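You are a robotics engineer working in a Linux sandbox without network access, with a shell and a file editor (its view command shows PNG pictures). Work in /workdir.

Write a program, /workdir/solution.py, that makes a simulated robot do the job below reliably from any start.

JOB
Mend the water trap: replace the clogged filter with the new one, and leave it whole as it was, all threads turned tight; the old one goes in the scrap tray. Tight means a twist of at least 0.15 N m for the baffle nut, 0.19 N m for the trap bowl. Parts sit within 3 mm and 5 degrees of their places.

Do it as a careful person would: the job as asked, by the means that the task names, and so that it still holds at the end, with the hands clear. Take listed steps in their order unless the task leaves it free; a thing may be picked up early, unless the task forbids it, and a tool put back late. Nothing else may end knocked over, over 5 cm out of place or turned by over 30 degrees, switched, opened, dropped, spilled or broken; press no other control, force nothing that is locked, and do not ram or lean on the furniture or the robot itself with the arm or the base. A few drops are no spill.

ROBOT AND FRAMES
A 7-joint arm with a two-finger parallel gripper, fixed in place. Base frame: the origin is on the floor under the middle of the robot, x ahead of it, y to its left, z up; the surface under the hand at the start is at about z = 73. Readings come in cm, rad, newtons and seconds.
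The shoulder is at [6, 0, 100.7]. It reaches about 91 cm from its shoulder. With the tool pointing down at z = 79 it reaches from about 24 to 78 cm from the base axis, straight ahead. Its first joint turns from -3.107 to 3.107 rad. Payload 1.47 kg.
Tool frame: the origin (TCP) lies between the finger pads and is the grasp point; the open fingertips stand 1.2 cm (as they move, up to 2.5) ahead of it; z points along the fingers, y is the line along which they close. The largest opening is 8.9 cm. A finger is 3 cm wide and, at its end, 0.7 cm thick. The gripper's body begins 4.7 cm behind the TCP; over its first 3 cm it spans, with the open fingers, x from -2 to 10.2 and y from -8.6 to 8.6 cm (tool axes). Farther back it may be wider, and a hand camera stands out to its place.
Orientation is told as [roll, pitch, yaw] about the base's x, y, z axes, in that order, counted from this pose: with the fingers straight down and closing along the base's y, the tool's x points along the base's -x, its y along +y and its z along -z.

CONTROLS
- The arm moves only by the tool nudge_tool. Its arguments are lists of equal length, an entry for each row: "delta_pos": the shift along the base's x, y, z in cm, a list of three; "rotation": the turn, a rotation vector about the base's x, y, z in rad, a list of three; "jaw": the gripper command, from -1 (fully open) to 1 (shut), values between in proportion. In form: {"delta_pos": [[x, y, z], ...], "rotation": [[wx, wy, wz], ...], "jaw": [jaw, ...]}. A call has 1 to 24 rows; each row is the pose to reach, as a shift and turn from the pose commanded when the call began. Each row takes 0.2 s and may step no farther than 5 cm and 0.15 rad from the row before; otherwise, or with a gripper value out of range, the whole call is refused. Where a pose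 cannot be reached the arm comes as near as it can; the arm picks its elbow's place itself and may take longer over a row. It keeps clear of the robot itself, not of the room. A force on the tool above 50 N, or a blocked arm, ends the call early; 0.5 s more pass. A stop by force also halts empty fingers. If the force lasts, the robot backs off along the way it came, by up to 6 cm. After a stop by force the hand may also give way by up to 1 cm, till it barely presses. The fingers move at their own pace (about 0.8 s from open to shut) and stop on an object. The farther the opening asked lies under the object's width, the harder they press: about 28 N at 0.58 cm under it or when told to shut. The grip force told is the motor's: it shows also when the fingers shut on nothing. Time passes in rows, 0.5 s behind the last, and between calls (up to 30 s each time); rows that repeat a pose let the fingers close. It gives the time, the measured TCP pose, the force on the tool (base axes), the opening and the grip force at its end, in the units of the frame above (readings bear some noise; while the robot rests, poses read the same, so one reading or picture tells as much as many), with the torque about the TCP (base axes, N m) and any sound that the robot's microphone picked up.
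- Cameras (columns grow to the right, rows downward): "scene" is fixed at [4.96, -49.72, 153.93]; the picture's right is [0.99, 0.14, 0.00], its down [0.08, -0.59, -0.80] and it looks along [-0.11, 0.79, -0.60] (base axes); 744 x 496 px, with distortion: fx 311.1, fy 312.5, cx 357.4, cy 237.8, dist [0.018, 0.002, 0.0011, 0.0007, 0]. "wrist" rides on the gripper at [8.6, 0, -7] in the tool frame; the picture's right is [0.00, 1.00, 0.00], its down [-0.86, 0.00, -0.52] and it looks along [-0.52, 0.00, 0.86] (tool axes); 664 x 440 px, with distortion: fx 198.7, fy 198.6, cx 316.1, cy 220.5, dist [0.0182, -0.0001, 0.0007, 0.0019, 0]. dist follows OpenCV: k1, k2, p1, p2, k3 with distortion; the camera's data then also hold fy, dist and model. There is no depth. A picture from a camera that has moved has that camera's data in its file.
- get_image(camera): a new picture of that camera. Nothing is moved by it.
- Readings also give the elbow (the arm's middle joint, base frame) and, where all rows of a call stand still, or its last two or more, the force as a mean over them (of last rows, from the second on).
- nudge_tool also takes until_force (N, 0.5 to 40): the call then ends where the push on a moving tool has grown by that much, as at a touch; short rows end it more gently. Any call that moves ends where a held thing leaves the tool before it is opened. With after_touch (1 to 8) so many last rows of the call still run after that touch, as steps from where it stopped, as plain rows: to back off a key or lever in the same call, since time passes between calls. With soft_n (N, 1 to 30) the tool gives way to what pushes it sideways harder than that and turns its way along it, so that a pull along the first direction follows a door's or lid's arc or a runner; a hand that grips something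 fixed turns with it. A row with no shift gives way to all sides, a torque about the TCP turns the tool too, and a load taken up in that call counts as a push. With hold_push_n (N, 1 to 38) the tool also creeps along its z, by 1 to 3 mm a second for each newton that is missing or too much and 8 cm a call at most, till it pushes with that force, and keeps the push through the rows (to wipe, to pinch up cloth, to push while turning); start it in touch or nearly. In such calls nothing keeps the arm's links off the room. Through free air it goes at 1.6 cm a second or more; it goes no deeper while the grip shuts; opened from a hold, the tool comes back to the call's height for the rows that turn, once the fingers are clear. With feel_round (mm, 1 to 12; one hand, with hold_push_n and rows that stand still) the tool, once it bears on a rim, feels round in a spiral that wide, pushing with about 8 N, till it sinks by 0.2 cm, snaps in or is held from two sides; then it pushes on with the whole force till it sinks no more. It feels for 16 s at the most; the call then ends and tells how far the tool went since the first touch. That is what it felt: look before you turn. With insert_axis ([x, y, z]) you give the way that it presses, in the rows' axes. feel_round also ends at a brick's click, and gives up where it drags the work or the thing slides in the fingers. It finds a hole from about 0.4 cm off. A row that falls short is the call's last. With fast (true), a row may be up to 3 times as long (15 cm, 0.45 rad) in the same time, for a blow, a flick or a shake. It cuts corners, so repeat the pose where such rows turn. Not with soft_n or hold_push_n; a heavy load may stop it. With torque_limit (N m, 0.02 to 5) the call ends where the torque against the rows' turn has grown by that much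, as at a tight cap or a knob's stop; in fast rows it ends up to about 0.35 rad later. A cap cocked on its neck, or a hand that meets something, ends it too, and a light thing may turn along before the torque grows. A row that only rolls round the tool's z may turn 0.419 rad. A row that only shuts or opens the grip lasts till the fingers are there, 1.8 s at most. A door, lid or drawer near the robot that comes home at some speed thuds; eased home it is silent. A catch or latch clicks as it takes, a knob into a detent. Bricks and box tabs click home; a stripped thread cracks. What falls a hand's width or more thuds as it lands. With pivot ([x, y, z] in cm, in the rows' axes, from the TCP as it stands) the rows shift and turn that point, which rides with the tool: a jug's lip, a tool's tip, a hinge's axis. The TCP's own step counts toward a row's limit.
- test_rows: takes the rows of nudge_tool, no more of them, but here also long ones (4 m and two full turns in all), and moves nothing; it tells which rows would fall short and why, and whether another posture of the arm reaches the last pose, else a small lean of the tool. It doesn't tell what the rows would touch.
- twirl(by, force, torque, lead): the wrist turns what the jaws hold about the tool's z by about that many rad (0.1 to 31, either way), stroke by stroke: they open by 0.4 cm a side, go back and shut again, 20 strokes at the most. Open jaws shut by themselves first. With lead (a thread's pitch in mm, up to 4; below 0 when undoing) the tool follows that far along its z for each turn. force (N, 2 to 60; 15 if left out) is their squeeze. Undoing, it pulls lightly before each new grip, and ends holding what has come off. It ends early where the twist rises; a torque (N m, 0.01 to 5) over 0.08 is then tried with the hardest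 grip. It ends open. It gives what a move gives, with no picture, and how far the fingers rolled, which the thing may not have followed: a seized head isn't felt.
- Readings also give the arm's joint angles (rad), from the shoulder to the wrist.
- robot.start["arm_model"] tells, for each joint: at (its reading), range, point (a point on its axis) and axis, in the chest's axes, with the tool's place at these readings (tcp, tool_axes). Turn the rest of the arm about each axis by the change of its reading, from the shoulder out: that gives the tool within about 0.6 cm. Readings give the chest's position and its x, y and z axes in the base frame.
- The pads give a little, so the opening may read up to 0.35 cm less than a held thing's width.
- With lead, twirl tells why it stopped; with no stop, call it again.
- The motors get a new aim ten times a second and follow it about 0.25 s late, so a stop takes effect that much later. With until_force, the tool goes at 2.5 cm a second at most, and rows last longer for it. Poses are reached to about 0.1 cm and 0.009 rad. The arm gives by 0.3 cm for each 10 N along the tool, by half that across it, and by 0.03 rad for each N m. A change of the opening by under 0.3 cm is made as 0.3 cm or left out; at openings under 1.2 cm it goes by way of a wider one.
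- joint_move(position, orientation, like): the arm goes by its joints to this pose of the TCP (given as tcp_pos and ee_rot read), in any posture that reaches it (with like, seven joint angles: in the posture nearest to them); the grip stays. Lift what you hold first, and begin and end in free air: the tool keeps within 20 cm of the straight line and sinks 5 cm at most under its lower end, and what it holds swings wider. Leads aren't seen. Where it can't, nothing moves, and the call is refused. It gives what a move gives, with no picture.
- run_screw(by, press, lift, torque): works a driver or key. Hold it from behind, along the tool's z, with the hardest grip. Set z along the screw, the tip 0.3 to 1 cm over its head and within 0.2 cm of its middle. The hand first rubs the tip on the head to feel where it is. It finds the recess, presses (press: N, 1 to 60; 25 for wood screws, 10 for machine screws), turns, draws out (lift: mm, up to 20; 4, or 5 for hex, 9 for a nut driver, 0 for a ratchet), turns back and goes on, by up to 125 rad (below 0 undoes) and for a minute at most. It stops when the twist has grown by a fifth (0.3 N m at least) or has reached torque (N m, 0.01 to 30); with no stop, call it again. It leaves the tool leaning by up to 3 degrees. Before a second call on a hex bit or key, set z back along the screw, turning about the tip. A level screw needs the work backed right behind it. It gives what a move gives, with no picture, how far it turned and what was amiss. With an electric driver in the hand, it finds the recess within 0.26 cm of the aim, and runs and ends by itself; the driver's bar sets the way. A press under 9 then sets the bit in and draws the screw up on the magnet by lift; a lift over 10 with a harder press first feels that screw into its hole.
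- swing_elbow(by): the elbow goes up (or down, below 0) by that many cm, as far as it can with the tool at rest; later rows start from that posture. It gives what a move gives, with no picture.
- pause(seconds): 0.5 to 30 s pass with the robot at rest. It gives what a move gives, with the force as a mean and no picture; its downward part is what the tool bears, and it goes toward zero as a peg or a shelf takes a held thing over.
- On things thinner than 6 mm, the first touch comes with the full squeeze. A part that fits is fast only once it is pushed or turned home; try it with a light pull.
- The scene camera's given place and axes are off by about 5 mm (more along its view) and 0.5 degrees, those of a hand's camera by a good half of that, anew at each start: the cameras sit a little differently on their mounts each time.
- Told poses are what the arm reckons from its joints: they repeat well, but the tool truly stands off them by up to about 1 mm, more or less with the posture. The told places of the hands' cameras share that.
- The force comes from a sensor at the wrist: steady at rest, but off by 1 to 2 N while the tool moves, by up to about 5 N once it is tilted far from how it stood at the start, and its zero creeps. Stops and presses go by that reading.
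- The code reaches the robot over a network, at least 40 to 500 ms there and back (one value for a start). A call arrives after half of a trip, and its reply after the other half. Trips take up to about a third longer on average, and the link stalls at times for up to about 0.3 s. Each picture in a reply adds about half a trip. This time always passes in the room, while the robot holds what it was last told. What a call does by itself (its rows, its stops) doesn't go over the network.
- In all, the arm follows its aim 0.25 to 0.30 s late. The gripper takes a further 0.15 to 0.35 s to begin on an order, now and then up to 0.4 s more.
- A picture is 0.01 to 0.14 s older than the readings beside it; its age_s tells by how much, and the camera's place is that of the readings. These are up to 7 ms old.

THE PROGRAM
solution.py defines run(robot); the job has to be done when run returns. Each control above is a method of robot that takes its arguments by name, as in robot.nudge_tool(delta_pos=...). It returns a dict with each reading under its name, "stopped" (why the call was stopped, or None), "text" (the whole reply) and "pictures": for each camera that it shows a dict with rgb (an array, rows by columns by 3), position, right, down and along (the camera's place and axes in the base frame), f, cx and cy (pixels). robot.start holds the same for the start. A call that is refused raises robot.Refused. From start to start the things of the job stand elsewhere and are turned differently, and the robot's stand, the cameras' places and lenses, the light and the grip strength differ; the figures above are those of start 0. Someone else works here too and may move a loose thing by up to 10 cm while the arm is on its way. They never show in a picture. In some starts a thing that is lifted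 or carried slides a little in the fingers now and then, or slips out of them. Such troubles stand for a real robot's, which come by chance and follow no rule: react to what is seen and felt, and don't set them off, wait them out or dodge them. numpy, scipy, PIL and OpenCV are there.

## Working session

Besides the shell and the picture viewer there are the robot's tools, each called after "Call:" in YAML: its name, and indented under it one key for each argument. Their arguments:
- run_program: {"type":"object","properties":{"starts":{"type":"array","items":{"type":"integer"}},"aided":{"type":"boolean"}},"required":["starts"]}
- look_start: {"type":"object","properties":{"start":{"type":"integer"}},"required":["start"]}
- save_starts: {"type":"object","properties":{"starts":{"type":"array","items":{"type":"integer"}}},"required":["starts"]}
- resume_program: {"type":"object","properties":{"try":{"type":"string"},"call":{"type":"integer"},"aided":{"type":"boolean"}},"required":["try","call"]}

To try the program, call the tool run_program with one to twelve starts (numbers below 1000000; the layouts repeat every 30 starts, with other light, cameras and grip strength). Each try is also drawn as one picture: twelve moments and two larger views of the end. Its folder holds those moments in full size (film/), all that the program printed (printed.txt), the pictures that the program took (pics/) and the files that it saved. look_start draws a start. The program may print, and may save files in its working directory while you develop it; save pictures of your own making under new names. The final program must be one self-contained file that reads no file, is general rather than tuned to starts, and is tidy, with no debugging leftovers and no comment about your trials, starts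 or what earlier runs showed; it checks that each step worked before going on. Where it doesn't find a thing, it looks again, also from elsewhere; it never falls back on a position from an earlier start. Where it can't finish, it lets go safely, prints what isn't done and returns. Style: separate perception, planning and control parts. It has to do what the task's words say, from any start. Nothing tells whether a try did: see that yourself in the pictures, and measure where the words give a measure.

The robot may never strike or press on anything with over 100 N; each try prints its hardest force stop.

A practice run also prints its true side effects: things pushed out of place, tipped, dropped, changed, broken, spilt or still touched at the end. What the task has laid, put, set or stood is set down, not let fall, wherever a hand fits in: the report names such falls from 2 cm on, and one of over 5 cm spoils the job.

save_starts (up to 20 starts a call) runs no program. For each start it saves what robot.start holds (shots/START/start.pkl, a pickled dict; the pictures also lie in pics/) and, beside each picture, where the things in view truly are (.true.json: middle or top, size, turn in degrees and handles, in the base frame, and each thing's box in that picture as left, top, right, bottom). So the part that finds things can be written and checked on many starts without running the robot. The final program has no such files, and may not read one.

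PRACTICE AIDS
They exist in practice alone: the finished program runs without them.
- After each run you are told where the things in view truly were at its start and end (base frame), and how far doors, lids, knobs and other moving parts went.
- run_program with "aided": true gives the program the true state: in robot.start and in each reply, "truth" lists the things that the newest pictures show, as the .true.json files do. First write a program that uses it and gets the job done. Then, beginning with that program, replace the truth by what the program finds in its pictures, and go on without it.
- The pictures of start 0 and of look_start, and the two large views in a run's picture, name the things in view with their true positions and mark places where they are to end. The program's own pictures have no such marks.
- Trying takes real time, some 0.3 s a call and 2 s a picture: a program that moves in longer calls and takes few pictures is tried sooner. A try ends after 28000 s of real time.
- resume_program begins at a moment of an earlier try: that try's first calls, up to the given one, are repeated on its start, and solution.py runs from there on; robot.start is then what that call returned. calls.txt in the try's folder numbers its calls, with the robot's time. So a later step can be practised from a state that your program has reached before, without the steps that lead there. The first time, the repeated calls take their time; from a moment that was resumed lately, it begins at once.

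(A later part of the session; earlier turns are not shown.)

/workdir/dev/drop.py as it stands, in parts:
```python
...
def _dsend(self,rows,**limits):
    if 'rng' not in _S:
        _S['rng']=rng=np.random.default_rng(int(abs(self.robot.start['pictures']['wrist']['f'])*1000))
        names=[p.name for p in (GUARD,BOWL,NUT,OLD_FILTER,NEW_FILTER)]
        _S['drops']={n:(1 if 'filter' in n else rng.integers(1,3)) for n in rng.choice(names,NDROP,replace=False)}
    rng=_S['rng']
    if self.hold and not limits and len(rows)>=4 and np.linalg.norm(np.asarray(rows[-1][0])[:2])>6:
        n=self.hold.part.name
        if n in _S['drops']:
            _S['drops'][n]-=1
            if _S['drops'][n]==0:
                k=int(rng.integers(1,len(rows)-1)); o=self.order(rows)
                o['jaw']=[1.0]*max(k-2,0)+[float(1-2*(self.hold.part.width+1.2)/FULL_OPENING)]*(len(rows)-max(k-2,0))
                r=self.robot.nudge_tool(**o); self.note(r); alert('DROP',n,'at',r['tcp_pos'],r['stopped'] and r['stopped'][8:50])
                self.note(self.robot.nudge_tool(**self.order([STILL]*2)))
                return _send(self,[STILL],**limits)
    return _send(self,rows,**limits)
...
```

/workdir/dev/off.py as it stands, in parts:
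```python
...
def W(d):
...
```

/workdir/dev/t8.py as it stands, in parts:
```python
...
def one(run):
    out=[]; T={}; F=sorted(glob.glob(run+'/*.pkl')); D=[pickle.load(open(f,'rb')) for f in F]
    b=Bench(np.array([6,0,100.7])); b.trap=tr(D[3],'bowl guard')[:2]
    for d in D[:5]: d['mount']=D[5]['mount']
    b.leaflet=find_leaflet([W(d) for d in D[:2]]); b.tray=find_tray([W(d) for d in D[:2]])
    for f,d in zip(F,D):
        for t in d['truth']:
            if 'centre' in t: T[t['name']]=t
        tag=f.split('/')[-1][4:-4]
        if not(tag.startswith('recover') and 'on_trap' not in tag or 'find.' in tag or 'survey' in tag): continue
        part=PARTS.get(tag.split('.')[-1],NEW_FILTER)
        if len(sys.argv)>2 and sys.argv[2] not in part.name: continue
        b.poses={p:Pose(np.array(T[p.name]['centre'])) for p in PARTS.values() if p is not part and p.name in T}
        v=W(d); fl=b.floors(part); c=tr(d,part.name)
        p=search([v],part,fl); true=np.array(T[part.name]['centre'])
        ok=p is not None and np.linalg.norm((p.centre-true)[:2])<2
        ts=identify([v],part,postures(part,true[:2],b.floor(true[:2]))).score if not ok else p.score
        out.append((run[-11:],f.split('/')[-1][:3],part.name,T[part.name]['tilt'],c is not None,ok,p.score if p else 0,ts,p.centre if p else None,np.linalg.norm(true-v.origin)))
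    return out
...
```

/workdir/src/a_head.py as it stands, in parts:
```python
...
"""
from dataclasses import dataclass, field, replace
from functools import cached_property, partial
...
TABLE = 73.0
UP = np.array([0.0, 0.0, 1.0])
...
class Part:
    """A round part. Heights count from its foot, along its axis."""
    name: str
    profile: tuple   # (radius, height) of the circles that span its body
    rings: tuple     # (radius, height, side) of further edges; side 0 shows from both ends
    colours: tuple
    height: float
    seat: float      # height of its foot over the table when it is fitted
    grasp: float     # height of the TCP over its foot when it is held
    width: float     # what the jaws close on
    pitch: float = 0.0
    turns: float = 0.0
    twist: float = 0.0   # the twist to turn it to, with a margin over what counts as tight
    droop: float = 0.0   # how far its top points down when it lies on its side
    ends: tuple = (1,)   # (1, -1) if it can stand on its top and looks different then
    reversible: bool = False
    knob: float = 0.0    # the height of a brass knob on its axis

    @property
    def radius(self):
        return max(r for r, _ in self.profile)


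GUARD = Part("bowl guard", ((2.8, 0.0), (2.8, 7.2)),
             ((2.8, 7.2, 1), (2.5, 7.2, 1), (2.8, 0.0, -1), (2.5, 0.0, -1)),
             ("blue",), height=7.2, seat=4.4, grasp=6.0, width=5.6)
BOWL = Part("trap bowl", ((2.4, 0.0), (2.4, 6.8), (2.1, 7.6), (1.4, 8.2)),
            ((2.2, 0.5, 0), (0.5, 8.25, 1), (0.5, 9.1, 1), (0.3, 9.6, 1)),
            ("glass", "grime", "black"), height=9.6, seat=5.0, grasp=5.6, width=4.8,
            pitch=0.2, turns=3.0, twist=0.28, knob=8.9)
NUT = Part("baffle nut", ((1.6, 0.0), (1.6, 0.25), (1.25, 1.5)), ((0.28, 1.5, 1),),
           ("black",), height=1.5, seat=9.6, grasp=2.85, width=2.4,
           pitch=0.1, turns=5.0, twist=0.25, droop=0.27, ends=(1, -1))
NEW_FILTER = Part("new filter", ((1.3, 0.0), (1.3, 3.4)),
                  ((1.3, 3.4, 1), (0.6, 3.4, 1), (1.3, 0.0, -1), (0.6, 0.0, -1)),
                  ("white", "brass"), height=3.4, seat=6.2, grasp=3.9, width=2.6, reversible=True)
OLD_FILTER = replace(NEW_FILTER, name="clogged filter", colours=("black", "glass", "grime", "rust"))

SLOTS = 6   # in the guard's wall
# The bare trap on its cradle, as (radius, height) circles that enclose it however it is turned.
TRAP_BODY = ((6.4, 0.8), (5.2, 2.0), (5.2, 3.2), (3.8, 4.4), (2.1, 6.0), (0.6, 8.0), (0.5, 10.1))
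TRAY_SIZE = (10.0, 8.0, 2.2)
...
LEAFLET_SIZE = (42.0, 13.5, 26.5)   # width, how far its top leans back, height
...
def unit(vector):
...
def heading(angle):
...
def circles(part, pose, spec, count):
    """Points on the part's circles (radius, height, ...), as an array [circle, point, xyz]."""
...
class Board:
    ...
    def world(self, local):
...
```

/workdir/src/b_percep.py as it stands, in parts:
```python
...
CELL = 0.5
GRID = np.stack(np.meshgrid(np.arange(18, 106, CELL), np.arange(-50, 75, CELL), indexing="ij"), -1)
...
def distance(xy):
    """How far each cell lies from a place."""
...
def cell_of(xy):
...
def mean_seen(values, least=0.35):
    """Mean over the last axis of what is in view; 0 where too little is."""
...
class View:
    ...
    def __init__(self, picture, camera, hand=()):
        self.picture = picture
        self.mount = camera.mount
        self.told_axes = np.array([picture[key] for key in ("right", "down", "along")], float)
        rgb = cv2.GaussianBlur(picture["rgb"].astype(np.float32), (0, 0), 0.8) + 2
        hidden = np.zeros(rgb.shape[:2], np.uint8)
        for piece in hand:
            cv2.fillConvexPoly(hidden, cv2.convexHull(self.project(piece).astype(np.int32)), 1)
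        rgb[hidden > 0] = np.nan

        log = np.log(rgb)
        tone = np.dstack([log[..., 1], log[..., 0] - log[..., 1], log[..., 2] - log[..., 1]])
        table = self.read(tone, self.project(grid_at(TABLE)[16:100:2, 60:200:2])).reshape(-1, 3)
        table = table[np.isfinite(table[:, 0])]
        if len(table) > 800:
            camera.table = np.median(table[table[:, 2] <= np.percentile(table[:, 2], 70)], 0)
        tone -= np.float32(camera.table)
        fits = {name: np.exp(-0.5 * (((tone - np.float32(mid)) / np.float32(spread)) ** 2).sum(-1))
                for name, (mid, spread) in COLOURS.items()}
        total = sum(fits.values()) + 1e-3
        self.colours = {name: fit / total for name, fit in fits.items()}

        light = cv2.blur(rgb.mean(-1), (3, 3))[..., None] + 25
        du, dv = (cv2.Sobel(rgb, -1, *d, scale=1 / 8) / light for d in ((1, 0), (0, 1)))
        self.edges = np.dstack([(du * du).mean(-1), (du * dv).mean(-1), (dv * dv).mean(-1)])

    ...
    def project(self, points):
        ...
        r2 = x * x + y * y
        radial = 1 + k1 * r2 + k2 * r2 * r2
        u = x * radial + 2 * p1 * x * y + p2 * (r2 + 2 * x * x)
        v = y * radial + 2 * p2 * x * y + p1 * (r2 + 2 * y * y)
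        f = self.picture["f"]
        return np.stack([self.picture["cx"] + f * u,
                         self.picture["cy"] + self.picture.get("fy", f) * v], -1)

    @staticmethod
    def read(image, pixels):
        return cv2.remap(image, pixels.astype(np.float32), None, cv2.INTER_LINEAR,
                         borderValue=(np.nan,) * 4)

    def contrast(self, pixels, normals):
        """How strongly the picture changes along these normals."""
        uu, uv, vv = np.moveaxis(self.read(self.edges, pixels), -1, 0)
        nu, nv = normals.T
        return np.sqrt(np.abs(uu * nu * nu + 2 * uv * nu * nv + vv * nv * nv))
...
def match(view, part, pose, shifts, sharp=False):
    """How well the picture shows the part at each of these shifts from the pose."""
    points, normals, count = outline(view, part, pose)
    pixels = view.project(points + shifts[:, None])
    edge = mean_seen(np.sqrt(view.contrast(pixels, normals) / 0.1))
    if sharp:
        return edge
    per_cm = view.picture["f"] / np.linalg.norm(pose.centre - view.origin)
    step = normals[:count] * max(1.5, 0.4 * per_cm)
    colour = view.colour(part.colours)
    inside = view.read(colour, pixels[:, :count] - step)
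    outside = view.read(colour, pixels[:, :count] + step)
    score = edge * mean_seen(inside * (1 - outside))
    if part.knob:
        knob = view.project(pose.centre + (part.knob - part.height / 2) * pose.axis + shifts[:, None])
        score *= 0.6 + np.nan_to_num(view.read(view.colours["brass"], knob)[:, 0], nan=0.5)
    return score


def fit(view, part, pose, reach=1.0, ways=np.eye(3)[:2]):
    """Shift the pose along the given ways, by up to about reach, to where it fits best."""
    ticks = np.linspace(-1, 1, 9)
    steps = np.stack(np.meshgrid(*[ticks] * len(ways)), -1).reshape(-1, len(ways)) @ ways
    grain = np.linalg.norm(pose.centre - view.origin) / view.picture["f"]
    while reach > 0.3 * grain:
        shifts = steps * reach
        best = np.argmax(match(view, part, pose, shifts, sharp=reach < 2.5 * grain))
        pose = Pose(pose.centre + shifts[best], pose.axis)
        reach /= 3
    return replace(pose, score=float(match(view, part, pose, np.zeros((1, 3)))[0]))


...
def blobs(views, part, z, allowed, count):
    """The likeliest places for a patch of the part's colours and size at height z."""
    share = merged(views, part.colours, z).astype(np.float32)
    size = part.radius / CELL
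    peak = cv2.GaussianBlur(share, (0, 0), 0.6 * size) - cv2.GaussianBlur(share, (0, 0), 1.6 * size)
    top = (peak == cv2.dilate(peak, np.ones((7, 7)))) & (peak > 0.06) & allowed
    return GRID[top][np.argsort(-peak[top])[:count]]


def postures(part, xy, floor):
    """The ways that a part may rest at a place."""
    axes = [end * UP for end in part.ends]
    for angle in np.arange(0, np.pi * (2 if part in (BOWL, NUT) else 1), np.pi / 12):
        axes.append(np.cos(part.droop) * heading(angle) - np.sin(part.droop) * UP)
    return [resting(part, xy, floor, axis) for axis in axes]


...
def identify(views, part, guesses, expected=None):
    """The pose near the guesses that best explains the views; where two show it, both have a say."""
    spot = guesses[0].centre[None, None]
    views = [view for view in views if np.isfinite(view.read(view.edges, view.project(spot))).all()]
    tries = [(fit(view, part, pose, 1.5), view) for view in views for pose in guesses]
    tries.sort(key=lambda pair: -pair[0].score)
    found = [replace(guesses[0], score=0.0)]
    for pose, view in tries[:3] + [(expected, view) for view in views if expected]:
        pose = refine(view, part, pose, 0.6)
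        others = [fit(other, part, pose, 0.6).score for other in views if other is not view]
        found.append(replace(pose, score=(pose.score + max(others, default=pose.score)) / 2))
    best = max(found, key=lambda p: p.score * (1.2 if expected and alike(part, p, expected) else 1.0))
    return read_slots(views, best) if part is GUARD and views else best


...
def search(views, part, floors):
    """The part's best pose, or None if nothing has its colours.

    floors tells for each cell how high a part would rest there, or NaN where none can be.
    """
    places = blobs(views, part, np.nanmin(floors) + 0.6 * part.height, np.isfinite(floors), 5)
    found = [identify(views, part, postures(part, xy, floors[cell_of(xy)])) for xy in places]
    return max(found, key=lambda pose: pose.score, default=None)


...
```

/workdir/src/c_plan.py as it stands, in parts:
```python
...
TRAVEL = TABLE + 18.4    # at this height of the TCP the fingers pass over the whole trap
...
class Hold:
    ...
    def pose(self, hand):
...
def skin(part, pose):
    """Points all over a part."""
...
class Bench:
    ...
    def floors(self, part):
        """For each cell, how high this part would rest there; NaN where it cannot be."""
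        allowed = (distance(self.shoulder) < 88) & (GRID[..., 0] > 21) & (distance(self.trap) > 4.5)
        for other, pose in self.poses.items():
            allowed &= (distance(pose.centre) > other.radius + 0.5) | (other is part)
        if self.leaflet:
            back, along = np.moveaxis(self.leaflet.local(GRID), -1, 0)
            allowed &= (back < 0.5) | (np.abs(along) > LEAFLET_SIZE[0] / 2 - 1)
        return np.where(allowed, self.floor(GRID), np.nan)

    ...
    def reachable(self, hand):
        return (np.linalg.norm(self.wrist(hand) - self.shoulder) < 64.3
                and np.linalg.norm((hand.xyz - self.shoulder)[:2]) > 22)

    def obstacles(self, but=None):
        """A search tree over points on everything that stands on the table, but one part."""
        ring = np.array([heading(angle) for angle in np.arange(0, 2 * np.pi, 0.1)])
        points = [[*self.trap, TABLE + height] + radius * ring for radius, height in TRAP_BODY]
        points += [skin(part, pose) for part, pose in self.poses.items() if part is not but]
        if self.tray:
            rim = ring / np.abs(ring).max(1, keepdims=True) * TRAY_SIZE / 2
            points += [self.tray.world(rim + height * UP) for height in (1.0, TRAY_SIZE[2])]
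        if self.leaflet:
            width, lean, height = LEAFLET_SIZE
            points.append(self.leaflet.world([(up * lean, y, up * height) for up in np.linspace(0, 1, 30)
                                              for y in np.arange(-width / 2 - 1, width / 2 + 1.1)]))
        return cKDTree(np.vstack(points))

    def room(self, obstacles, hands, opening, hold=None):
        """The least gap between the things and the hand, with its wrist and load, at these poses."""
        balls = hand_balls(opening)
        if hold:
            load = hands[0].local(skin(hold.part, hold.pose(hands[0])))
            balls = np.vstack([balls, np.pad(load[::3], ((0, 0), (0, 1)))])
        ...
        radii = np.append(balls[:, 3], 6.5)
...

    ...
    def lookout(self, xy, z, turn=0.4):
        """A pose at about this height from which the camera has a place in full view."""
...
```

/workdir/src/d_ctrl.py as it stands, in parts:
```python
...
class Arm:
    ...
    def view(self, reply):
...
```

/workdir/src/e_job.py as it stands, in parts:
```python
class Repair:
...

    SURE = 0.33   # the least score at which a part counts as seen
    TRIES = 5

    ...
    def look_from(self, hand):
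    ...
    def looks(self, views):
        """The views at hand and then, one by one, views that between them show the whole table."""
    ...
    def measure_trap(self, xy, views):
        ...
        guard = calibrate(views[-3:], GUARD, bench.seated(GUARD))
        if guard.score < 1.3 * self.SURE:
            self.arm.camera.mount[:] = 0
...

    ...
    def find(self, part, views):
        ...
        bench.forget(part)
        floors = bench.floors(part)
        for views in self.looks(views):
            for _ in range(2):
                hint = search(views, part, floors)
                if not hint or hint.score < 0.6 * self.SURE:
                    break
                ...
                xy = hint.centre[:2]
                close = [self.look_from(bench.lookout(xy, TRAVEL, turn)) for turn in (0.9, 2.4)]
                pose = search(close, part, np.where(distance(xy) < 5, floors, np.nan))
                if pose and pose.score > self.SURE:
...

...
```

View /workdir/dev/v.png

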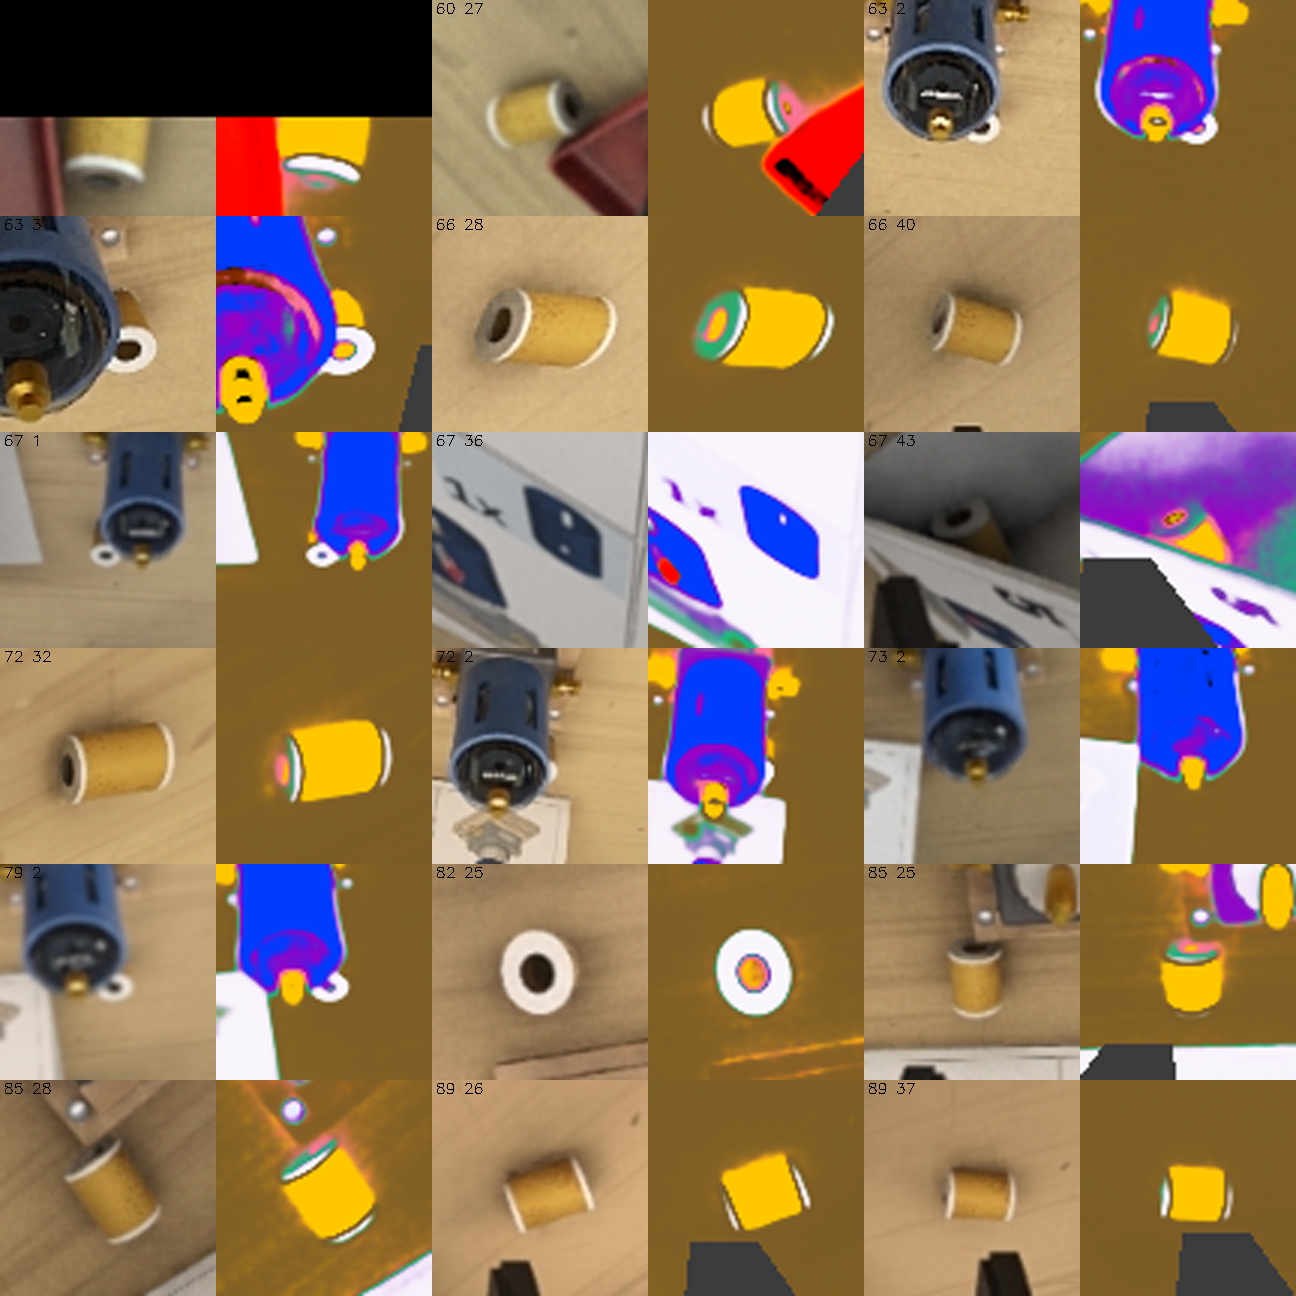

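```bash
cd /workdir; python3 - <<'EOF'
p='src/a_head.py'; s=open(p).read()
s=s.replace("""    knob: float = 0.0    # the height of a brass knob on its axis
""","""    brass: tuple = ()    # (radius, height) of circles on which it is brass-coloured
""")
s=s.replace("twist=0.28, knob=8.9)","twist=0.28, brass=((0.25, 8.7), (0.25, 9.0)))")
s=s.replace("""                  ("white", "brass"), height=3.4, seat=6.2, grasp=3.9, width=2.6, reversible=True)
OLD_FILTER = replace(NEW_FILTER, name="clogged filter", colours=("black", "glass", "grime", "rust"))
""","""                  ("white", "brass"), height=3.4, seat=6.2, grasp=3.9, width=2.6,
                  reversible=True, brass=((1.25, 0.9), (1.25, 1.7), (1.25, 2.5)))
OLD_FILTER = replace(NEW_FILTER, name="clogged filter", colours=("black", "glass", "grime", "rust"), brass=())
""")
open(p,'w').write(s)
p='src/b_percep.py'; s=open(p).read()
a=s.index("    score = edge * mean_seen(inside * (1 - outside))"); b=s.index("def fit(view")
s=s[:a]+'''    score = edge * mean_seen(inside * (1 - outside))
    return score * (0.2 + 1.2 * brass_share(view, part, pose, shifts)) if part.brass else score


def brass_share(view, part, pose, shifts):
    """How much of what should show as brass does so; about a half if none of it faces the camera."""
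    rings = circles(part, pose, part.brass, 12)
    facing = (unit(rings - rings.mean(1, keepdims=True)) * unit(view.origin - rings)).sum(-1)
    points, weights = rings.reshape(-1, 3), facing.clip(0).ravel() ** 2
    brass = view.read(view.colours["brass"], view.project(points + shifts[:, None]))
    return (np.nan_to_num(brass) @ weights + 0.05) / (np.isfinite(brass) @ weights + 0.1)


'''+s[b:]
a=s.index("    size = part.radius / CELL"); b=s.index("def postures(")
s=s[:a]+'''    size = 0.8 * part.radius / CELL
    share = cv2.GaussianBlur(share, (0, 0), size)
    xx, xy, yy = (cv2.Sobel(share, -1, *order, scale=size ** 2 / 4) for order in ((2, 0), (1, 1), (0, 2)))
    peak = -(xx + yy) / 2 - np.hypot((xx - yy) / 2, xy)   # the lesser curvature, which edges lack
    top = (peak == cv2.dilate(peak, np.ones((7, 7)))) & (peak > 0.03) & allowed
    return GRID[top][np.argsort(-peak[top])[:count]]


'''+s[b:]
s=s.replace("""    found = [identify(views, part, postures(part, xy, floors[cell_of(xy)])) for xy in places]
    return max(found, key=lambda pose: pose.score, default=None)""","""    found = [identify(views, part, postures(part, xy, floors[cell_of(xy)])) for xy in places]
    found = [pose for pose in found if np.isfinite(floors[cell_of(pose.centre)])]
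    return max(found, key=lambda pose: pose.score, default=None)""")
open(p,'w').write(s)
p='src/c_plan.py'; s=open(p).read()
s=s.replace("(back < 0.5) | (np.abs(along)","(back < 0) | (np.abs(along)")
open(p,'w').write(s)
EOF
time python3 dev/t8.py 020
```

```text
baffle nut 0 n 2 hit 2 true scores [1.05 1.06 1.1  1.14] false [0. 0. 0.]
bowl guard 0 n 3 hit 0 true scores [0. 0. 0. 0.] false [1.01 1.11 1.13]
bowl guard 60 n 22 hit 20 true scores [0.98 1.02 1.14 1.32] false [0.12 0.22 0.24]
bowl guard 150 n 6 hit 6 true scores [0.95 0.99 1.05 1.12] false [0. 0. 0.]
new filter 0 n 127 hit 82 true scores [0.17 0.64 1.2  1.47] false [0.31 0.65 1.2 ]
new filter 60 n 104 hit 50 true scores [0.4  0.64 0.78 0.96] false [0.1  0.29 0.52]
020_start60 001 new filter 0 True found 0.00 true 1.06 None dist 44
020_start63 001 new filter 0 True found 0.39 true 0.10 [76.88 20.22 74.3 ] dist 51
020_start63 002 new filter 0 True found 0.38 true 0.38 [74.11 21.46 74.3 ] dist 42
020_start63 003 new filter 0 True found 0.56 true 0.30 [76.09 18.56 74.3 ] dist 30
020_start66 025 new filter 90 True found 0.41 true 0.00 [70.17 -0.82 74.3 ] dist 55
020_start66 034 new filter 90 True found 0.47 true 0.00 [71.53  0.57 74.3 ] dist 49
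020_start67 025 new filter 0 True found 0.31 true 0.00 [32.18 10.71 74.3 ] dist 25
020_start67 027 new filter 0 True found 0.45 true 0.00 [31.07 20.92 74.3 ] dist 36
020_start67 039 new filter 90 True found 0.52 true 0.00 [74.81 19.46 74.3 ] dist 51
020_start72 002 new filter 0 True found 0.35 true 0.04 [82.03 21.64 74.3 ] dist 45
020_start72 003 new filter 0 True found 0.42 true 0.49 [81.38 18.08 74.7 ] dist 30
020_start72 023 new filter 0 True found 0.83 true 0.82 [70.52 25.17 74.3 ] dist 44
020_start72 038 new filter 90 True found 0.31 true 0.00 [72.87 15.61 74.3 ] dist 43
020_start73 003 new filter 0 True found 0.45 true 0.45 [79.9   1.31 74.3 ] dist 32
020_start73 007 new filter 0 True found 0.35 true 0.00 [ 66.24 -47.38  74.3 ] dist 32
020_start73 010 new filter 0 True found 0.34 true 0.00 [84.56  3.11 74.3 ] dist 52
020_start73 014 new filter 0 True found 0.30 true 0.00 [ 66.19 -49.58  74.3 ] dist 32
020_start73 017 new filter 0 True found 1.20 true 0.82 [55.09 -0.29 74.3 ] dist 24
020_start73 036 new filter 0 True found 0.31 true 0.00 [ 75.99 -45.52  74.3 ] dist 43
020_start73 037 new filter 0 True found 0.75 true 0.00 [55.38  3.88 74.7 ] dist 46
020_start73 039 new filter 0 True found 0.72 true 0.00 [55.37  3.89 74.7 ] dist 46
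020_start79 001 new filter 0 True found 0.41 true 0.00 [84.09  3.12 74.3 ] dist 57
020_start79 002 new filter 0 True found 0.40 true 0.24 [82.11  3.45 74.3 ] dist 48
020_start79 029 new filter 0 True found 0.56 true 0.00 [75.44  2.69 74.3 ] dist 49
020_start79 033 new filter 0 True found 0.36 true 0.00 [65.35 12.27 74.7 ] dist 33
020_start82 005 new filter 0 True found 0.75 true 0.27 [58.86 12.18 74.3 ] dist 28
020_start82 027 new filter 0 True found 0.34 true 1.26 [62.76  9.28 74.3 ] dist 35
020_start85 003 new filter 0 True found 0.46 true 0.32 [75.31 18.35 74.7 ] dist 30
020_start85 050 bowl guard 0 False found 0.32 true 0.00 [ 59.99 -19.17  75.8 ] dist 28
020_start85 051 bowl guard 0 False found 1.13 true 0.00 [ 61.19 -20.83  76.6 ] dist 29
020_start85 052 bowl guard 0 False found 1.01 true 0.00 [ 61.24 -20.9   76.6 ] dist 36
020_start89 001 new filter 0 True found 0.42 true 0.00 [85.64 -6.47 74.3 ] dist 56
real	2m27.333s
user	4m16.036s
sys	0m1.187s
```

```bash
cd /workdir; python3 - <<'EOF'
p='src/a_head.py'; s=open(p).read()
s=s.replace("from dataclasses import","from copy import copy\nfrom dataclasses import")
open(p,'w').write(s)
p='src/b_percep.py'; s=open(p).read()
s=s.replace("""        rgb = cv2.GaussianBlur(picture["rgb"].astype(np.float32), (0, 0), 0.8) + 2
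        hidden = np.zeros(rgb.shape[:2], np.uint8)
        for piece in hand:
            cv2.fillConvexPoly(hidden, cv2.convexHull(self.project(piece).astype(np.int32)), 1)
        rgb[hidden > 0] = np.nan
""","""        rgb = cv2.GaussianBlur(picture["rgb"].astype(np.float32), (0, 0), 0.8) + 2 + self.gaps(hand)[..., None]
""")
s=s.replace("""    @staticmethod
    def read(""","""    def gaps(self, pieces):
        \"\"\"An image that is NaN where these convex pieces are, and 0 elsewhere.\"\"\"
        gaps = np.zeros(self.picture["rgb"].shape[:2], np.float32)
        for piece in pieces:
            cv2.fillConvexPoly(gaps, cv2.convexHull(self.project(piece).astype(np.int32)), np.nan)
        return gaps

    def without(self, pieces):
        view, gaps = copy(self), self.gaps(pieces)
        view.colours = {name: share + gaps for name, share in self.colours.items()}
        view.edges = self.edges + gaps[..., None]
        return view

    @staticmethod
    def read(""")
s=s.replace("score=(pose.score + max(others, default=pose.score)) / 2))","score=np.sqrt(pose.score * max(others, default=pose.score))))")
open(p,'w').write(s)
p='src/c_plan.py'; s=open(p).read()
a=s.index("    def obstacles(self"); b=s.index("    def room(self")
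s=s[:a]+'''    def things(self, but=None):
        """Points on each of the things that stand on the table, but one part."""
        ring = np.array([heading(angle) for angle in np.arange(0, 2 * np.pi, 0.1)])
        things = [np.vstack([[*self.trap, TABLE + height] + radius * ring for radius, height in TRAP_BODY])]
        things += [skin(part, pose) for part, pose in self.poses.items() if part is not but]
        if self.tray:
            rim = ring / np.abs(ring).max(1, keepdims=True) * TRAY_SIZE / 2
            things += [self.tray.world(rim + height * UP) for height in (1.0, TRAY_SIZE[2])]
        if self.leaflet:
            width, lean, height = LEAFLET_SIZE
            things.append(self.leaflet.world([(up * lean, y, up * height) for up in np.linspace(0, 1, 30)
                                              for y in np.arange(-width / 2 - 1, width / 2 + 3.1)]))
        return things

    def screens(self, part):
        """What stands higher than a loose part, and so hides it or may be mistaken for it."""
        tops = [points[points[:, 2] > TABLE + max(part.height, 3.0)] for points in self.things(but=part)]
        return [points for points in tops if len(points)]

    def obstacles(self, but=None):
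        return cKDTree(np.vstack(self.things(but)))

'''+s[b:]
s=s.replace("(distance(self.trap) > 4.5)","(distance(self.trap) > 5.2)")
s=s.replace("np.linalg.norm((hand.xyz - self.shoulder)[:2]) > 22)","np.linalg.norm((hand.xyz - self.shoulder)[:2]) > 17)")
open(p,'w').write(s)
p='src/e_job.py'; s=open(p).read()
s=s.replace("SURE = 0.33 ","SURE = 0.45 ")
s=s.replace("guard.score < 1.3 * self.SURE","guard.score < self.SURE")
s=s.replace("""        floors = bench.floors(part)
        for views in self.looks(views):
            for _ in range(2):
                hint = search(views, part, floors)
                if not hint or hint.score < 0.6 * self.SURE:""","""        floors, screens = bench.floors(part), bench.screens(part)
        for views in self.looks(views):
            for _ in range(2):
                hint = search([view.without(screens) for view in views], part, floors)
                if not hint or hint.score < 0.6 * self.SURE:""")
s=s.replace("""                close = [self.look_from(bench.lookout(xy, TRAVEL, turn)) for turn in (0.9, 2.4)]
""","""                close = [self.look_from(bench.lookout(xy, TRAVEL, turn)).without(screens)
                         for turn in (0.9, 2.4)]
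""")
open(p,'w').write(s)
p='dev/t8.py'; s=open(p).read()
s=s.replace("v=W(d); fl=","v=W(d).without(b.screens(part)); fl=")
open(p,'w').write(s)
p='dev/drop.py'; s=open(p).read()
s=s.replace("int(abs(self.robot.start['pictures']['wrist']['f'])*1000)","int(self.robot.start['pictures']['scene']['rgb'].sum())")
s=s.replace("for p in (GUARD,BOWL,NUT,OLD_FILTER,NEW_FILTER)]","for p in DROPPED]")
s=s.replace("NDROP=2","NDROP=2; DROPPED=(BOWL,NUT,OLD_FILTER)")
open(p,'w').write(s)
EOF
time python3 dev/t8.py 020 | awk '{print}' | cut -c1-150; python3 dev/build.py dev/spy.py dev/drop.py
```

```text
baffle nut 0 n 2 hit 2 true scores [1.05 1.06 1.1  1.14] false [0. 0. 0.]
bowl guard 0 n 3 hit 0 true scores [0. 0. 0. 0.] false [1.01 1.11 1.13]
bowl guard 60 n 22 hit 20 true scores [0.98 1.02 1.14 1.32] false [0.12 0.22 0.24]
bowl guard 150 n 6 hit 6 true scores [0.95 0.99 1.05 1.12] false [0. 0. 0.]
new filter 0 n 127 hit 95 true scores [0.15 0.59 1.15 1.46] false [0.08 0.39 0.52]
new filter 60 n 104 hit 52 true scores [0.04 0.62 0.77 0.95] false [0.   0.21 0.43]
020_start67 023 new filter 0 True found 0.31 true 0.00 [64.67 16.96 74.3 ] dist 48
020_start72 038 new filter 90 True found 0.43 true 0.00 [75.82 20.38 74.3 ] dist 43
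020_start73 001 new filter 0 True found 0.50 true 0.00 [83.95  3.13 74.3 ] dist 57
020_start73 010 new filter 0 True found 0.52 true 0.00 [84.54  4.39 74.3 ] dist 52
020_start79 001 new filter 0 True found 0.49 true 0.00 [83.93  3.1  74.3 ] dist 57
020_start79 034 new filter 0 True found 0.40 true 0.00 [70.45 23.66 74.3 ] dist 52
020_start85 050 bowl guard 0 False found 0.32 true 0.00 [ 59.99 -19.17  75.8 ] dist 28
020_start85 051 bowl guard 0 False found 1.13 true 0.00 [ 61.19 -20.83  76.6 ] dist 29
020_start85 052 bowl guard 0 False found 1.01 true 0.00 [ 61.24 -20.9   76.6 ] dist 36
real	2m11.041s
user	3m43.841s
sys	0m2.226s
```

Call:
run_program:
  starts: [61,62,64,65,68,69,70,71,74,97]
  aided: true

```text
start 61: the program ran to its end; ended at 910 s after 461 calls; force stops 0; side effects: trap bowl on the floor; picture: runs/021_start61/film.png
truly, at the start (base frame, cm): new filter middle [59.6, 20.5, 74.7], turned -55.0 degrees; baffle nut middle [69.0, 25.0, 83.3], turned -90.0 degrees; trap bowl middle [69.0, 25.0, 82.8], turned -90.0 degrees; bowl guard middle [69.0, 25.0, 81.0], turned -90.0 degrees; scrap tray top [51.2, 25.0, 73.4], turned -90.0 degrees
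truly, at the end (base frame, cm): new filter middle [69.0, 25.0, 80.9], turned -108.0 degrees; baffle nut middle [69.0, 25.0, 83.3], turned 133.0 degrees; bowl guard middle [67.0, 8.0, 76.6], turned -103.0 degrees; clogged filter middle [51.0, 25.0, 75.1], turned -47.0 degrees; scrap tray top [51.2, 25.0, 73.4], turned -90.0 degrees; scrap tray middle [51.2, 25.0, 74.1], turned -90.0 degrees
368 slide baffle nut [-11.41 -18.8   -9.99] tilt 0 tcp [53.49, 39.45, 85.85]
368 DROP baffle nut at [53.49, 39.45, 85.85] None
370 trouble: the baffle nut slipped out of the fingers
710 slide trap bowl [-35.29 -30.66 -15.16] tilt 90 tcp [68.99, 24.97, 91.46]
710 DROP trap bowl at [68.99, 24.97, 91.46] None
712 slide trap bowl [ 17.98  13.41 -73.01] tilt 90 tcp [68.98, 24.97, 91.46]
714 slide trap bowl [ 3.7   8.11 -0.03] tilt 90 tcp [68.98, 24.97, 91.46]
714 trouble: the trap bowl slipped out of the fingers
715 MOVED trap bowl [53.9, 19.3, 2.4] -> [50.4, 14.0, 2.4] tilt 90 tcp [68.98, 24.96, 91.46] ['recover.trapbowl']
END stopped: giving up on the trap bowl. Not 910.3 calls 461 cpu 48

start 62: the program ran to its end; ended at 458 s after 257 calls; force stops 0; side effects: trap baffle is still touched; picture: runs/021_start62/film.png
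truly, at the start (base frame, cm): new filter middle [53.8, 28.9, 74.7], turned -94.0 degrees; baffle nut middle [64.0, 25.0, 83.3], turned -90.0 degrees; trap bowl middle [64.0, 25.0, 82.8], turned -90.0 degrees; bowl guard middle [64.0, 25.0, 81.0], turned -90.0 degrees; clogged filter middle [64.0, 25.0, 80.9], turned -90.0 degrees; scrap tray top [46.2, 25.0, 73.4], turned -90.0 degrees
truly, at the end (base frame, cm): new filter middle [64.1, 25.0, 80.9], turned -134.0 degrees; baffle nut middle [65.7, 15.2, 73.8], turned -49.0 degrees; trap bowl middle [34.7, 13.9, 75.4], turned -74.0 degrees; bowl guard middle [56.0, 12.9, 76.6], turned -99.0 degrees; clogged filter middle [46.5, 25.0, 75.1], turned -45.0 degrees; scrap tray top [46.2, 25.0, 73.4], turned -90.0 degrees; water trap leaflet middle [77.3, -5.0, 86.3], turned -105.0 degrees; scrap tray middle [46.2, 25.0, 74.1], turned -90.0 degrees
178 slide trap bowl [ -5.18  -5.7  -13.9 ] tilt 90 tcp [41.53, 10.5, 90.15]
178 DROP trap bowl at [41.53, 10.5, 90.15] None
180 trouble: the trap bowl slipped out of the fingers
372 slide baffle nut [ -9.84  21.64 -10.14] tilt 180 tcp [44.99, 3.46, 85.85]
372 DROP baffle nut at [44.99, 3.46, 85.85] None
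375 trouble: the baffle nut slipped out of the fingers
457 trouble: there is no room for the hand
457 trouble: there is no room for the hand
457 trouble: there is no room for the hand
END could not stand clear: there is no room  457.4 calls 257 cpu 16

start 64: the program ran to its end; ended at 573 s after 308 calls; force stops 0; side effects: trap clogged was dropped, not set down; picture: runs/021_start64/film.png
truly, at the start (base frame, cm): new filter middle [54.5, 24.2, 74.7], turned 123.0 degrees; baffle nut middle [64.0, 25.0, 83.3], turned -90.0 degrees; trap bowl middle [64.0, 25.0, 82.8], turned -90.0 degrees; bowl guard middle [64.0, 25.0, 81.0], turned -90.0 degrees; clogged filter middle [64.0, 25.0, 80.9], turned -90.0 degrees; scrap tray top [45.1, 21.9, 73.4], turned 93.0 degrees; scrap tray middle [45.1, 21.9, 74.1], turned 93.0 degrees
truly, at the end (base frame, cm): new filter middle [54.5, 24.5, 74.7], turned 123.0 degrees; baffle nut middle [54.0, 14.4, 73.7], turned -40.0 degrees; trap bowl middle [54.1, 38.8, 77.8], turned -128.0 degrees; bowl guard middle [60.7, 10.6, 76.6], turned -99.0 degrees; clogged filter middle [56.9, 12.9, 74.2], turned -10.0 degrees; scrap tray top [45.1, 21.9, 73.4], turned 93.0 degrees; scrap tray middle [45.1, 21.9, 74.1], turned 93.0 degrees; water trap leaflet middle [84.8, 17.5, 86.3], turned -85.0 degrees
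338 slide baffle nut [ -6.05   8.9  -10.44] tilt 0 tcp [46.48, 6.96, 86.32]
338 DROP baffle nut at [46.48, 6.96, 86.32] None
341 trouble: the baffle nut slipped out of the fingers
378 slide clogged filter [  6.57 -10.32 -11.61] tilt 90 tcp [49.01, 22.38, 88.04]
378 DROP clogged filter at [49.01, 22.38, 88.04] None
380 trouble: the clogged filter slipped out of the fingers
432 trouble: the clogged filter is nowhere to be seen
493 trouble: the clogged filter is nowhere to be seen
542 trouble: the clogged filter is nowhere to be seen
END stopped: giving up on the clogged filter 572.8 calls 308 cpu 23

start 65: the program ran to its end; ended at 585 s after 307 calls; force stops 0; side effects: trap clogged was dropped, not set down; picture: runs/021_start65/film.png
truly, at the start (base frame, cm): new filter middle [59.7, 24.2, 74.7], turned -56.0 degrees; baffle nut middle [69.0, 25.0, 83.3], turned -90.0 degrees; trap bowl middle [69.0, 25.0, 82.8], turned -90.0 degrees; bowl guard middle [69.0, 25.0, 81.0], turned -90.0 degrees; clogged filter middle [69.0, 25.0, 80.9], turned -90.0 degrees; scrap tray top [51.2, 25.0, 73.4], turned -90.0 degrees; scrap tray middle [51.2, 25.0, 74.1], turned -90.0 degrees
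truly, at the end (base frame, cm): new filter middle [59.7, 24.2, 74.7], turned -56.0 degrees; baffle nut middle [53.1, 39.9, 73.7], turned -27.0 degrees; trap bowl middle [51.5, 10.5, 77.8], turned -140.0 degrees; bowl guard middle [66.1, 11.0, 76.6], turned -101.0 degrees; clogged filter middle [56.0, 31.9, 74.2], turned -114.0 degrees; scrap tray top [51.1, 25.0, 73.4], turned -90.0 degrees; scrap tray middle [51.1, 25.0, 74.1], turned -90.0 degrees
191 slide trap bowl [-10.4   20.28  -6.06] tilt 0 tcp [51.49, 10.53, 90.23]
191 DROP trap bowl at [51.49, 10.53, 90.23] None
194 trouble: the trap bowl slipped out of the fingers
466 slide clogged filter [  1.02   6.42 -11.54] tilt 90 tcp [55.49, 25.43, 87.97]
466 DROP clogged filter at [55.49, 25.43, 87.97] None
469 trouble: the clogged filter slipped out of the fingers
497 trouble: there is no room for the hand
525 trouble: there is no room for the hand
553 trouble: there is no room for the hand
END stopped: giving up on the clogged filter 585.3 calls 307 cpu 19

start 68: the program ran to its end; ended at 452 s after 272 calls; force stops 0; side effects: trap clogged was dropped, not set down; picture: runs/021_start68/film.png
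truly, at the start (base frame, cm): new filter middle [55.8, 25.8, 74.7], turned 96.0 degrees; baffle nut middle [64.0, 25.0, 83.3], turned -90.0 degrees; trap bowl middle [64.0, 25.0, 82.8], turned -90.0 degrees; bowl guard middle [64.0, 25.0, 81.0], turned -90.0 degrees; clogged filter middle [64.0, 25.0, 80.9], turned -90.0 degrees; scrap tray top [46.6, 21.4, 73.4], turned -167.0 degrees; scrap tray middle [46.6, 21.4, 74.1], turned -167.0 degrees
truly, at the end (base frame, cm): new filter middle [55.8, 25.8, 74.7], turned 96.0 degrees; baffle nut middle [45.1, 7.0, 73.7], turned -58.0 degrees; trap bowl middle [53.1, 40.0, 77.8], turned -126.0 degrees; bowl guard middle [59.1, 11.0, 76.6], turned -101.0 degrees; clogged filter middle [56.2, 23.0, 74.7], turned -34.0 degrees; scrap tray top [46.6, 21.4, 73.4], turned -167.0 degrees; scrap tray middle [46.6, 21.4, 74.1], turned -167.0 degrees; water trap leaflet middle [81.0, -4.6, 86.3], turned -78.0 degrees
351 slide clogged filter [  5.87   0.56 -11.19] tilt 0 tcp [50.45, 21.84, 88.06]
351 DROP clogged filter at [50.45, 21.84, 88.06] None
353 trouble: the clogged filter slipped out of the fingers
377 trouble: there is no room for the hand
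400 trouble: there is no room for the hand
424 trouble: there is no room for the hand
447 trouble: there is no room for the hand
447 stopped: giving up on the clogged filter. Not done: put the clogged filter in the scrap tray; fit the new filter; fit the baffle nut; fit the trap bowl; fit the bowl guard; check the scrap tray
END stopped: giving up on the clogged filter 451.6 calls 272 cpu 18

start 69: the program ran to its end; ended at 900 s after 546 calls; force stops 0; side effects: none; picture: runs/021_start69/film.png
truly, at the start (base frame, cm): new filter middle [54.6, 33.4, 74.7], turned -152.0 degrees; baffle nut middle [64.0, 30.0, 83.3], turned -90.0 degrees; trap bowl middle [64.0, 30.0, 82.8], turned -90.0 degrees; bowl guard middle [64.0, 30.0, 81.0], turned -90.0 degrees; scrap tray top [46.2, 30.0, 73.4], turned -90.0 degrees; scrap tray middle [46.2, 30.0, 74.1], turned -90.0 degrees; water trap leaflet middle [83.1, 22.2, 86.3], turned -95.0 degrees
truly, at the end (base frame, cm): new filter middle [64.0, 30.1, 80.9], turned -175.0 degrees; baffle nut middle [64.0, 30.0, 83.3], turned 84.0 degrees; trap bowl middle [64.0, 30.0, 82.8], turned -80.0 degrees; bowl guard middle [64.0, 30.0, 81.0], turned -88.0 degrees; clogged filter middle [46.6, 30.0, 75.1], turned 102.0 degrees; scrap tray top [46.2, 30.0, 73.4], turned -90.0 degrees; scrap tray middle [46.2, 30.0, 74.1], turned -90.0 degrees
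330 DROP baffle nut at [46.51, 45.46, 85.79] None
332 trouble: the baffle nut slipped out of the fingers
369 DROP clogged filter at [50.37, 30.96, 87.98] None
372 trouble: the clogged filter slipped out of the fingers
463 MOVED new filter [54.6, 33.4, 74.7] -> [64.0, 30.1, 80.9] tilt 0 tcp [54.69, 40.41, 76.1] ['pick_up.bafflenut']
463 MOVED baffle nut [64.0, 30.1, 85.7] -> [55.2, 39.8, 73.8] tilt 180 tcp [54.69, 40.41, 76.1] ['pick_up.bafflenut']
463 MOVED clogged filter [64.0, 30.0, 80.9] -> [46.6, 30.0, 75.1] tilt 0 tcp [54.69, 40.41, 76.1] ['pick_up.bafflenut']
473 MOVED baffle nut [48.9, 44.5, 74.9] -> [49.0, 44.3, 74.3] tilt 103 tcp [50.09, 42.43, 75.73] ['put_down']
504 MOVED baffle nut [48.9, 44.6, 74.1] -> [48.8, 44.7, 73.7] tilt 0 tcp [49.85, 42.98, 75.91] ['put_down']
END done: check the scrap tray 900.2 calls 546 cpu 24

start 70: the program ran to its end; ended at 1106 s after 578 calls; force stops 0; side effects: none; picture: runs/021_start70/film.png
truly, at the start (base frame, cm): new filter middle [54.3, 29.2, 74.7], turned 18.0 degrees; baffle nut middle [64.0, 30.0, 83.3], turned -90.0 degrees; trap bowl middle [64.0, 30.0, 82.8], turned -90.0 degrees; bowl guard middle [64.0, 30.0, 81.0], turned -90.0 degrees; clogged filter middle [64.0, 30.0, 80.9], turned -90.0 degrees; scrap tray top [44.8, 28.4, 73.4], turned -51.0 degrees; scrap tray middle [44.8, 28.4, 74.1], turned -51.0 degrees
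truly, at the end (base frame, cm): new filter middle [64.0, 30.1, 80.9], turned -40.0 degrees; baffle nut middle [64.0, 30.0, 83.3], turned 96.0 degrees; trap bowl middle [64.0, 30.0, 82.8], turned -137.0 degrees; bowl guard middle [64.0, 30.0, 81.0], turned -89.0 degrees; clogged filter middle [45.1, 28.7, 75.1], turned -140.0 degrees; scrap tray top [44.8, 28.4, 73.4], turned -51.0 degrees; scrap tray middle [44.8, 28.4, 74.1], turned -51.0 degrees
192 slide trap bowl [ -2.76  -4.27 -13.84] tilt 91 tcp [50.05, 43.01, 90.19]
192 DROP trap bowl at [50.05, 43.01, 90.19] None
196 trouble: the trap bowl slipped out of the fingers
492 slide baffle nut [-16.77 -13.06 -11.39] tilt 103 tcp [63.99, 29.93, 87.71]
492 DROP baffle nut at [63.99, 29.93, 87.71] None
495 trouble: the baffle nut slipped out of the fingers
552 MOVED baffle nut [45.1, 13.1, 74.1] -> [45.1, 13.1, 73.7] tilt 0 tcp [45.58, 11.36, 75.76] ['put_down']
END done: check the scrap tray 1106.2 calls 578 cpu 24

start 71: the program ran to its end; ended at 490 s after 285 calls; force stops 0; side effects: trap clogged was dropped, not set down; picture: runs/021_start71/film.png
truly, at the start (base frame, cm): new filter middle [55.0, 21.6, 74.7], turned -73.0 degrees; baffle nut middle [64.0, 20.0, 83.3], turned -90.0 degrees; trap bowl middle [64.0, 20.0, 82.8], turned -90.0 degrees; bowl guard middle [64.0, 20.0, 81.0], turned -90.0 degrees; clogged filter middle [64.0, 20.0, 80.9], turned -90.0 degrees; scrap tray top [46.2, 20.0, 73.4], turned -90.0 degrees
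truly, at the end (base frame, cm): new filter middle [55.1, 21.6, 74.7], turned -73.0 degrees; baffle nut middle [56.1, 35.9, 73.7], turned -31.0 degrees; trap bowl middle [64.6, 3.4, 77.8], turned -158.0 degrees; bowl guard middle [50.6, 10.0, 75.8], turned -133.0 degrees; clogged filter middle [55.4, 18.2, 74.2], turned 18.0 degrees; scrap tray top [46.2, 20.1, 73.4], turned -90.0 degrees; scrap tray middle [46.2, 20.1, 74.1], turned -90.0 degrees
62 slide bowl guard [-5.86 -3.18 -9.81] tilt 96 tcp [57.51, 7.04, 88.89]
62 trouble: the bowl guard slipped out of the fingers
64 MOVED bowl guard [53.6, 12.4, 76.7] -> [53.5, 13.1, 75.8] tilt 90 tcp [57.52, 7.03, 88.89] ['recover.bowlguard']
386 MOVED bowl guard [53.5, 13.1, 75.8] -> [51.0, 10.4, 75.8] tilt 90 tcp [50.53, 20.23, 87.95] ['scrap.cloggedfilter']
386 slide clogged filter [  4.73  -2.41 -11.58] tilt 90 tcp [50.53, 20.23, 87.95]
386 DROP clogged filter at [50.53, 20.23, 87.95] None
388 MOVED bowl guard [51.0, 10.4, 75.8] -> [50.6, 10.0, 75.8] tilt 90 tcp [50.52, 20.22, 87.94] ['scrap.cloggedfilter']
389 trouble: the clogged filter slipped out of the fingers
414 trouble: there is no room for the hand
END stopped: giving up on the clogged filter 489.9 calls 285 cpu 19

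start 74: the program ran to its end; ended at 968 s after 573 calls; force stops 0; side effects: none; picture: runs/021_start74/film.png
truly, at the start (base frame, cm): new filter middle [80.9, 4.3, 74.7], turned 69.0 degrees; baffle nut middle [69.0, 5.0, 83.3], turned -90.0 degrees; trap bowl middle [69.0, 5.0, 82.8], turned -90.0 degrees; bowl guard middle [69.0, 5.0, 81.0], turned -90.0 degrees; scrap tray top [53.7, 4.9, 73.4], turned -131.0 degrees
truly, at the end (base frame, cm): baffle nut middle [69.0, 5.0, 83.3], turned -12.0 degrees; trap bowl middle [69.0, 5.0, 82.8], turned 100.0 degrees; bowl guard middle [69.0, 5.0, 81.0], turned -89.0 degrees; clogged filter middle [53.5, 4.9, 75.1], turned 127.0 degrees; scrap tray top [53.7, 4.9, 73.4], turned -131.0 degrees; scrap tray middle [53.7, 4.9, 74.1], turned -131.0 degrees
168 slide trap bowl [ -1.26  -9.88 -14.39] tilt 90 tcp [61.54, 17.48, 90.62]
168 DROP trap bowl at [61.54, 17.48, 90.62] None
171 trouble: the trap bowl slipped out of the fingers
376 slide clogged filter [  2.04   7.57 -11.75] tilt 90 tcp [57.89, 3.84, 88.02]
376 DROP clogged filter at [57.89, 3.84, 88.02] None
378 trouble: the clogged filter slipped out of the fingers
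END done: check the scrap tray 967.7 calls 573 cpu 25

start 97: the program ran to its end; ended at 1065 s after 540 calls; force stops 0; side effects: trap bowl on the floor; picture: runs/021_start97/film.png
truly, at the start (base frame, cm): new filter middle [82.2, 17.2, 74.7], turned -49.0 degrees; baffle nut middle [69.0, 20.0, 83.3], turned -90.0 degrees; trap bowl middle [69.0, 20.0, 82.8], turned -90.0 degrees; bowl guard middle [69.0, 20.0, 81.0], turned -90.0 degrees; clogged filter middle [69.0, 20.0, 80.9], turned -90.0 degrees; scrap tray top [52.7, 23.1, 73.4], turned -43.0 degrees
truly, at the end (base frame, cm): new filter middle [69.0, 20.1, 80.9], turned 45.0 degrees; baffle nut middle [69.0, 20.0, 83.3], turned -164.0 degrees; bowl guard middle [59.0, 9.1, 76.6], turned -97.0 degrees; clogged filter middle [52.6, 23.2, 75.1], turned -132.0 degrees; scrap tray top [52.7, 23.1, 73.4], turned -43.0 degrees; scrap tray middle [52.7, 23.1, 74.1], turned -43.0 degrees
441 MOVED new filter [82.2, 17.2, 74.7] -> [87.2, 20.8, 74.7] tilt 0 tcp [81.78, 17.41, 83.54] ['pick_up.newfilter']
441 MOVED new filter [87.2, 20.8, 74.7] -> [88.7, 21.8, 74.7] tilt 0 tcp [81.78, 17.41, 83.54] ['sight.newfilter']
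449 ['find.newfilter'] None ['out of reach, approached as far as the arm can: row 14 (row 14: the arm is stretched; short by 0.2 cm and 0.122 rad)']
450 ['find.newfilter'] None ['out of reach, approached as far as the arm can: row 1 (row 1: the arm is stretched; short by 0.1 cm and 0.087 rad)']
452 ['find.newfilter'] None ['out of reach, approached as far as the arm can: row 2 (row 2: the arm is stretched; short by 0.4 cm and 0.105 rad)']
536 slide baffle nut [ -7.02  17.9  -11.38] tilt 103 tcp [68.98, 19.91, 87.71]
536 DROP baffle nut at [68.98, 19.91, 87.71] None
538 trouble: the baffle nut slipped out of the fingers
648 MOVED baffle nut [55.0, 38.1, 74.1] -> [55.1, 38.0, 73.7] tilt 0 tcp [56.27, 36.87, 75.73] ['put_down']
END stopped: giving up on the trap bowl. Not 1064.3 calls 540 cpu 51
```

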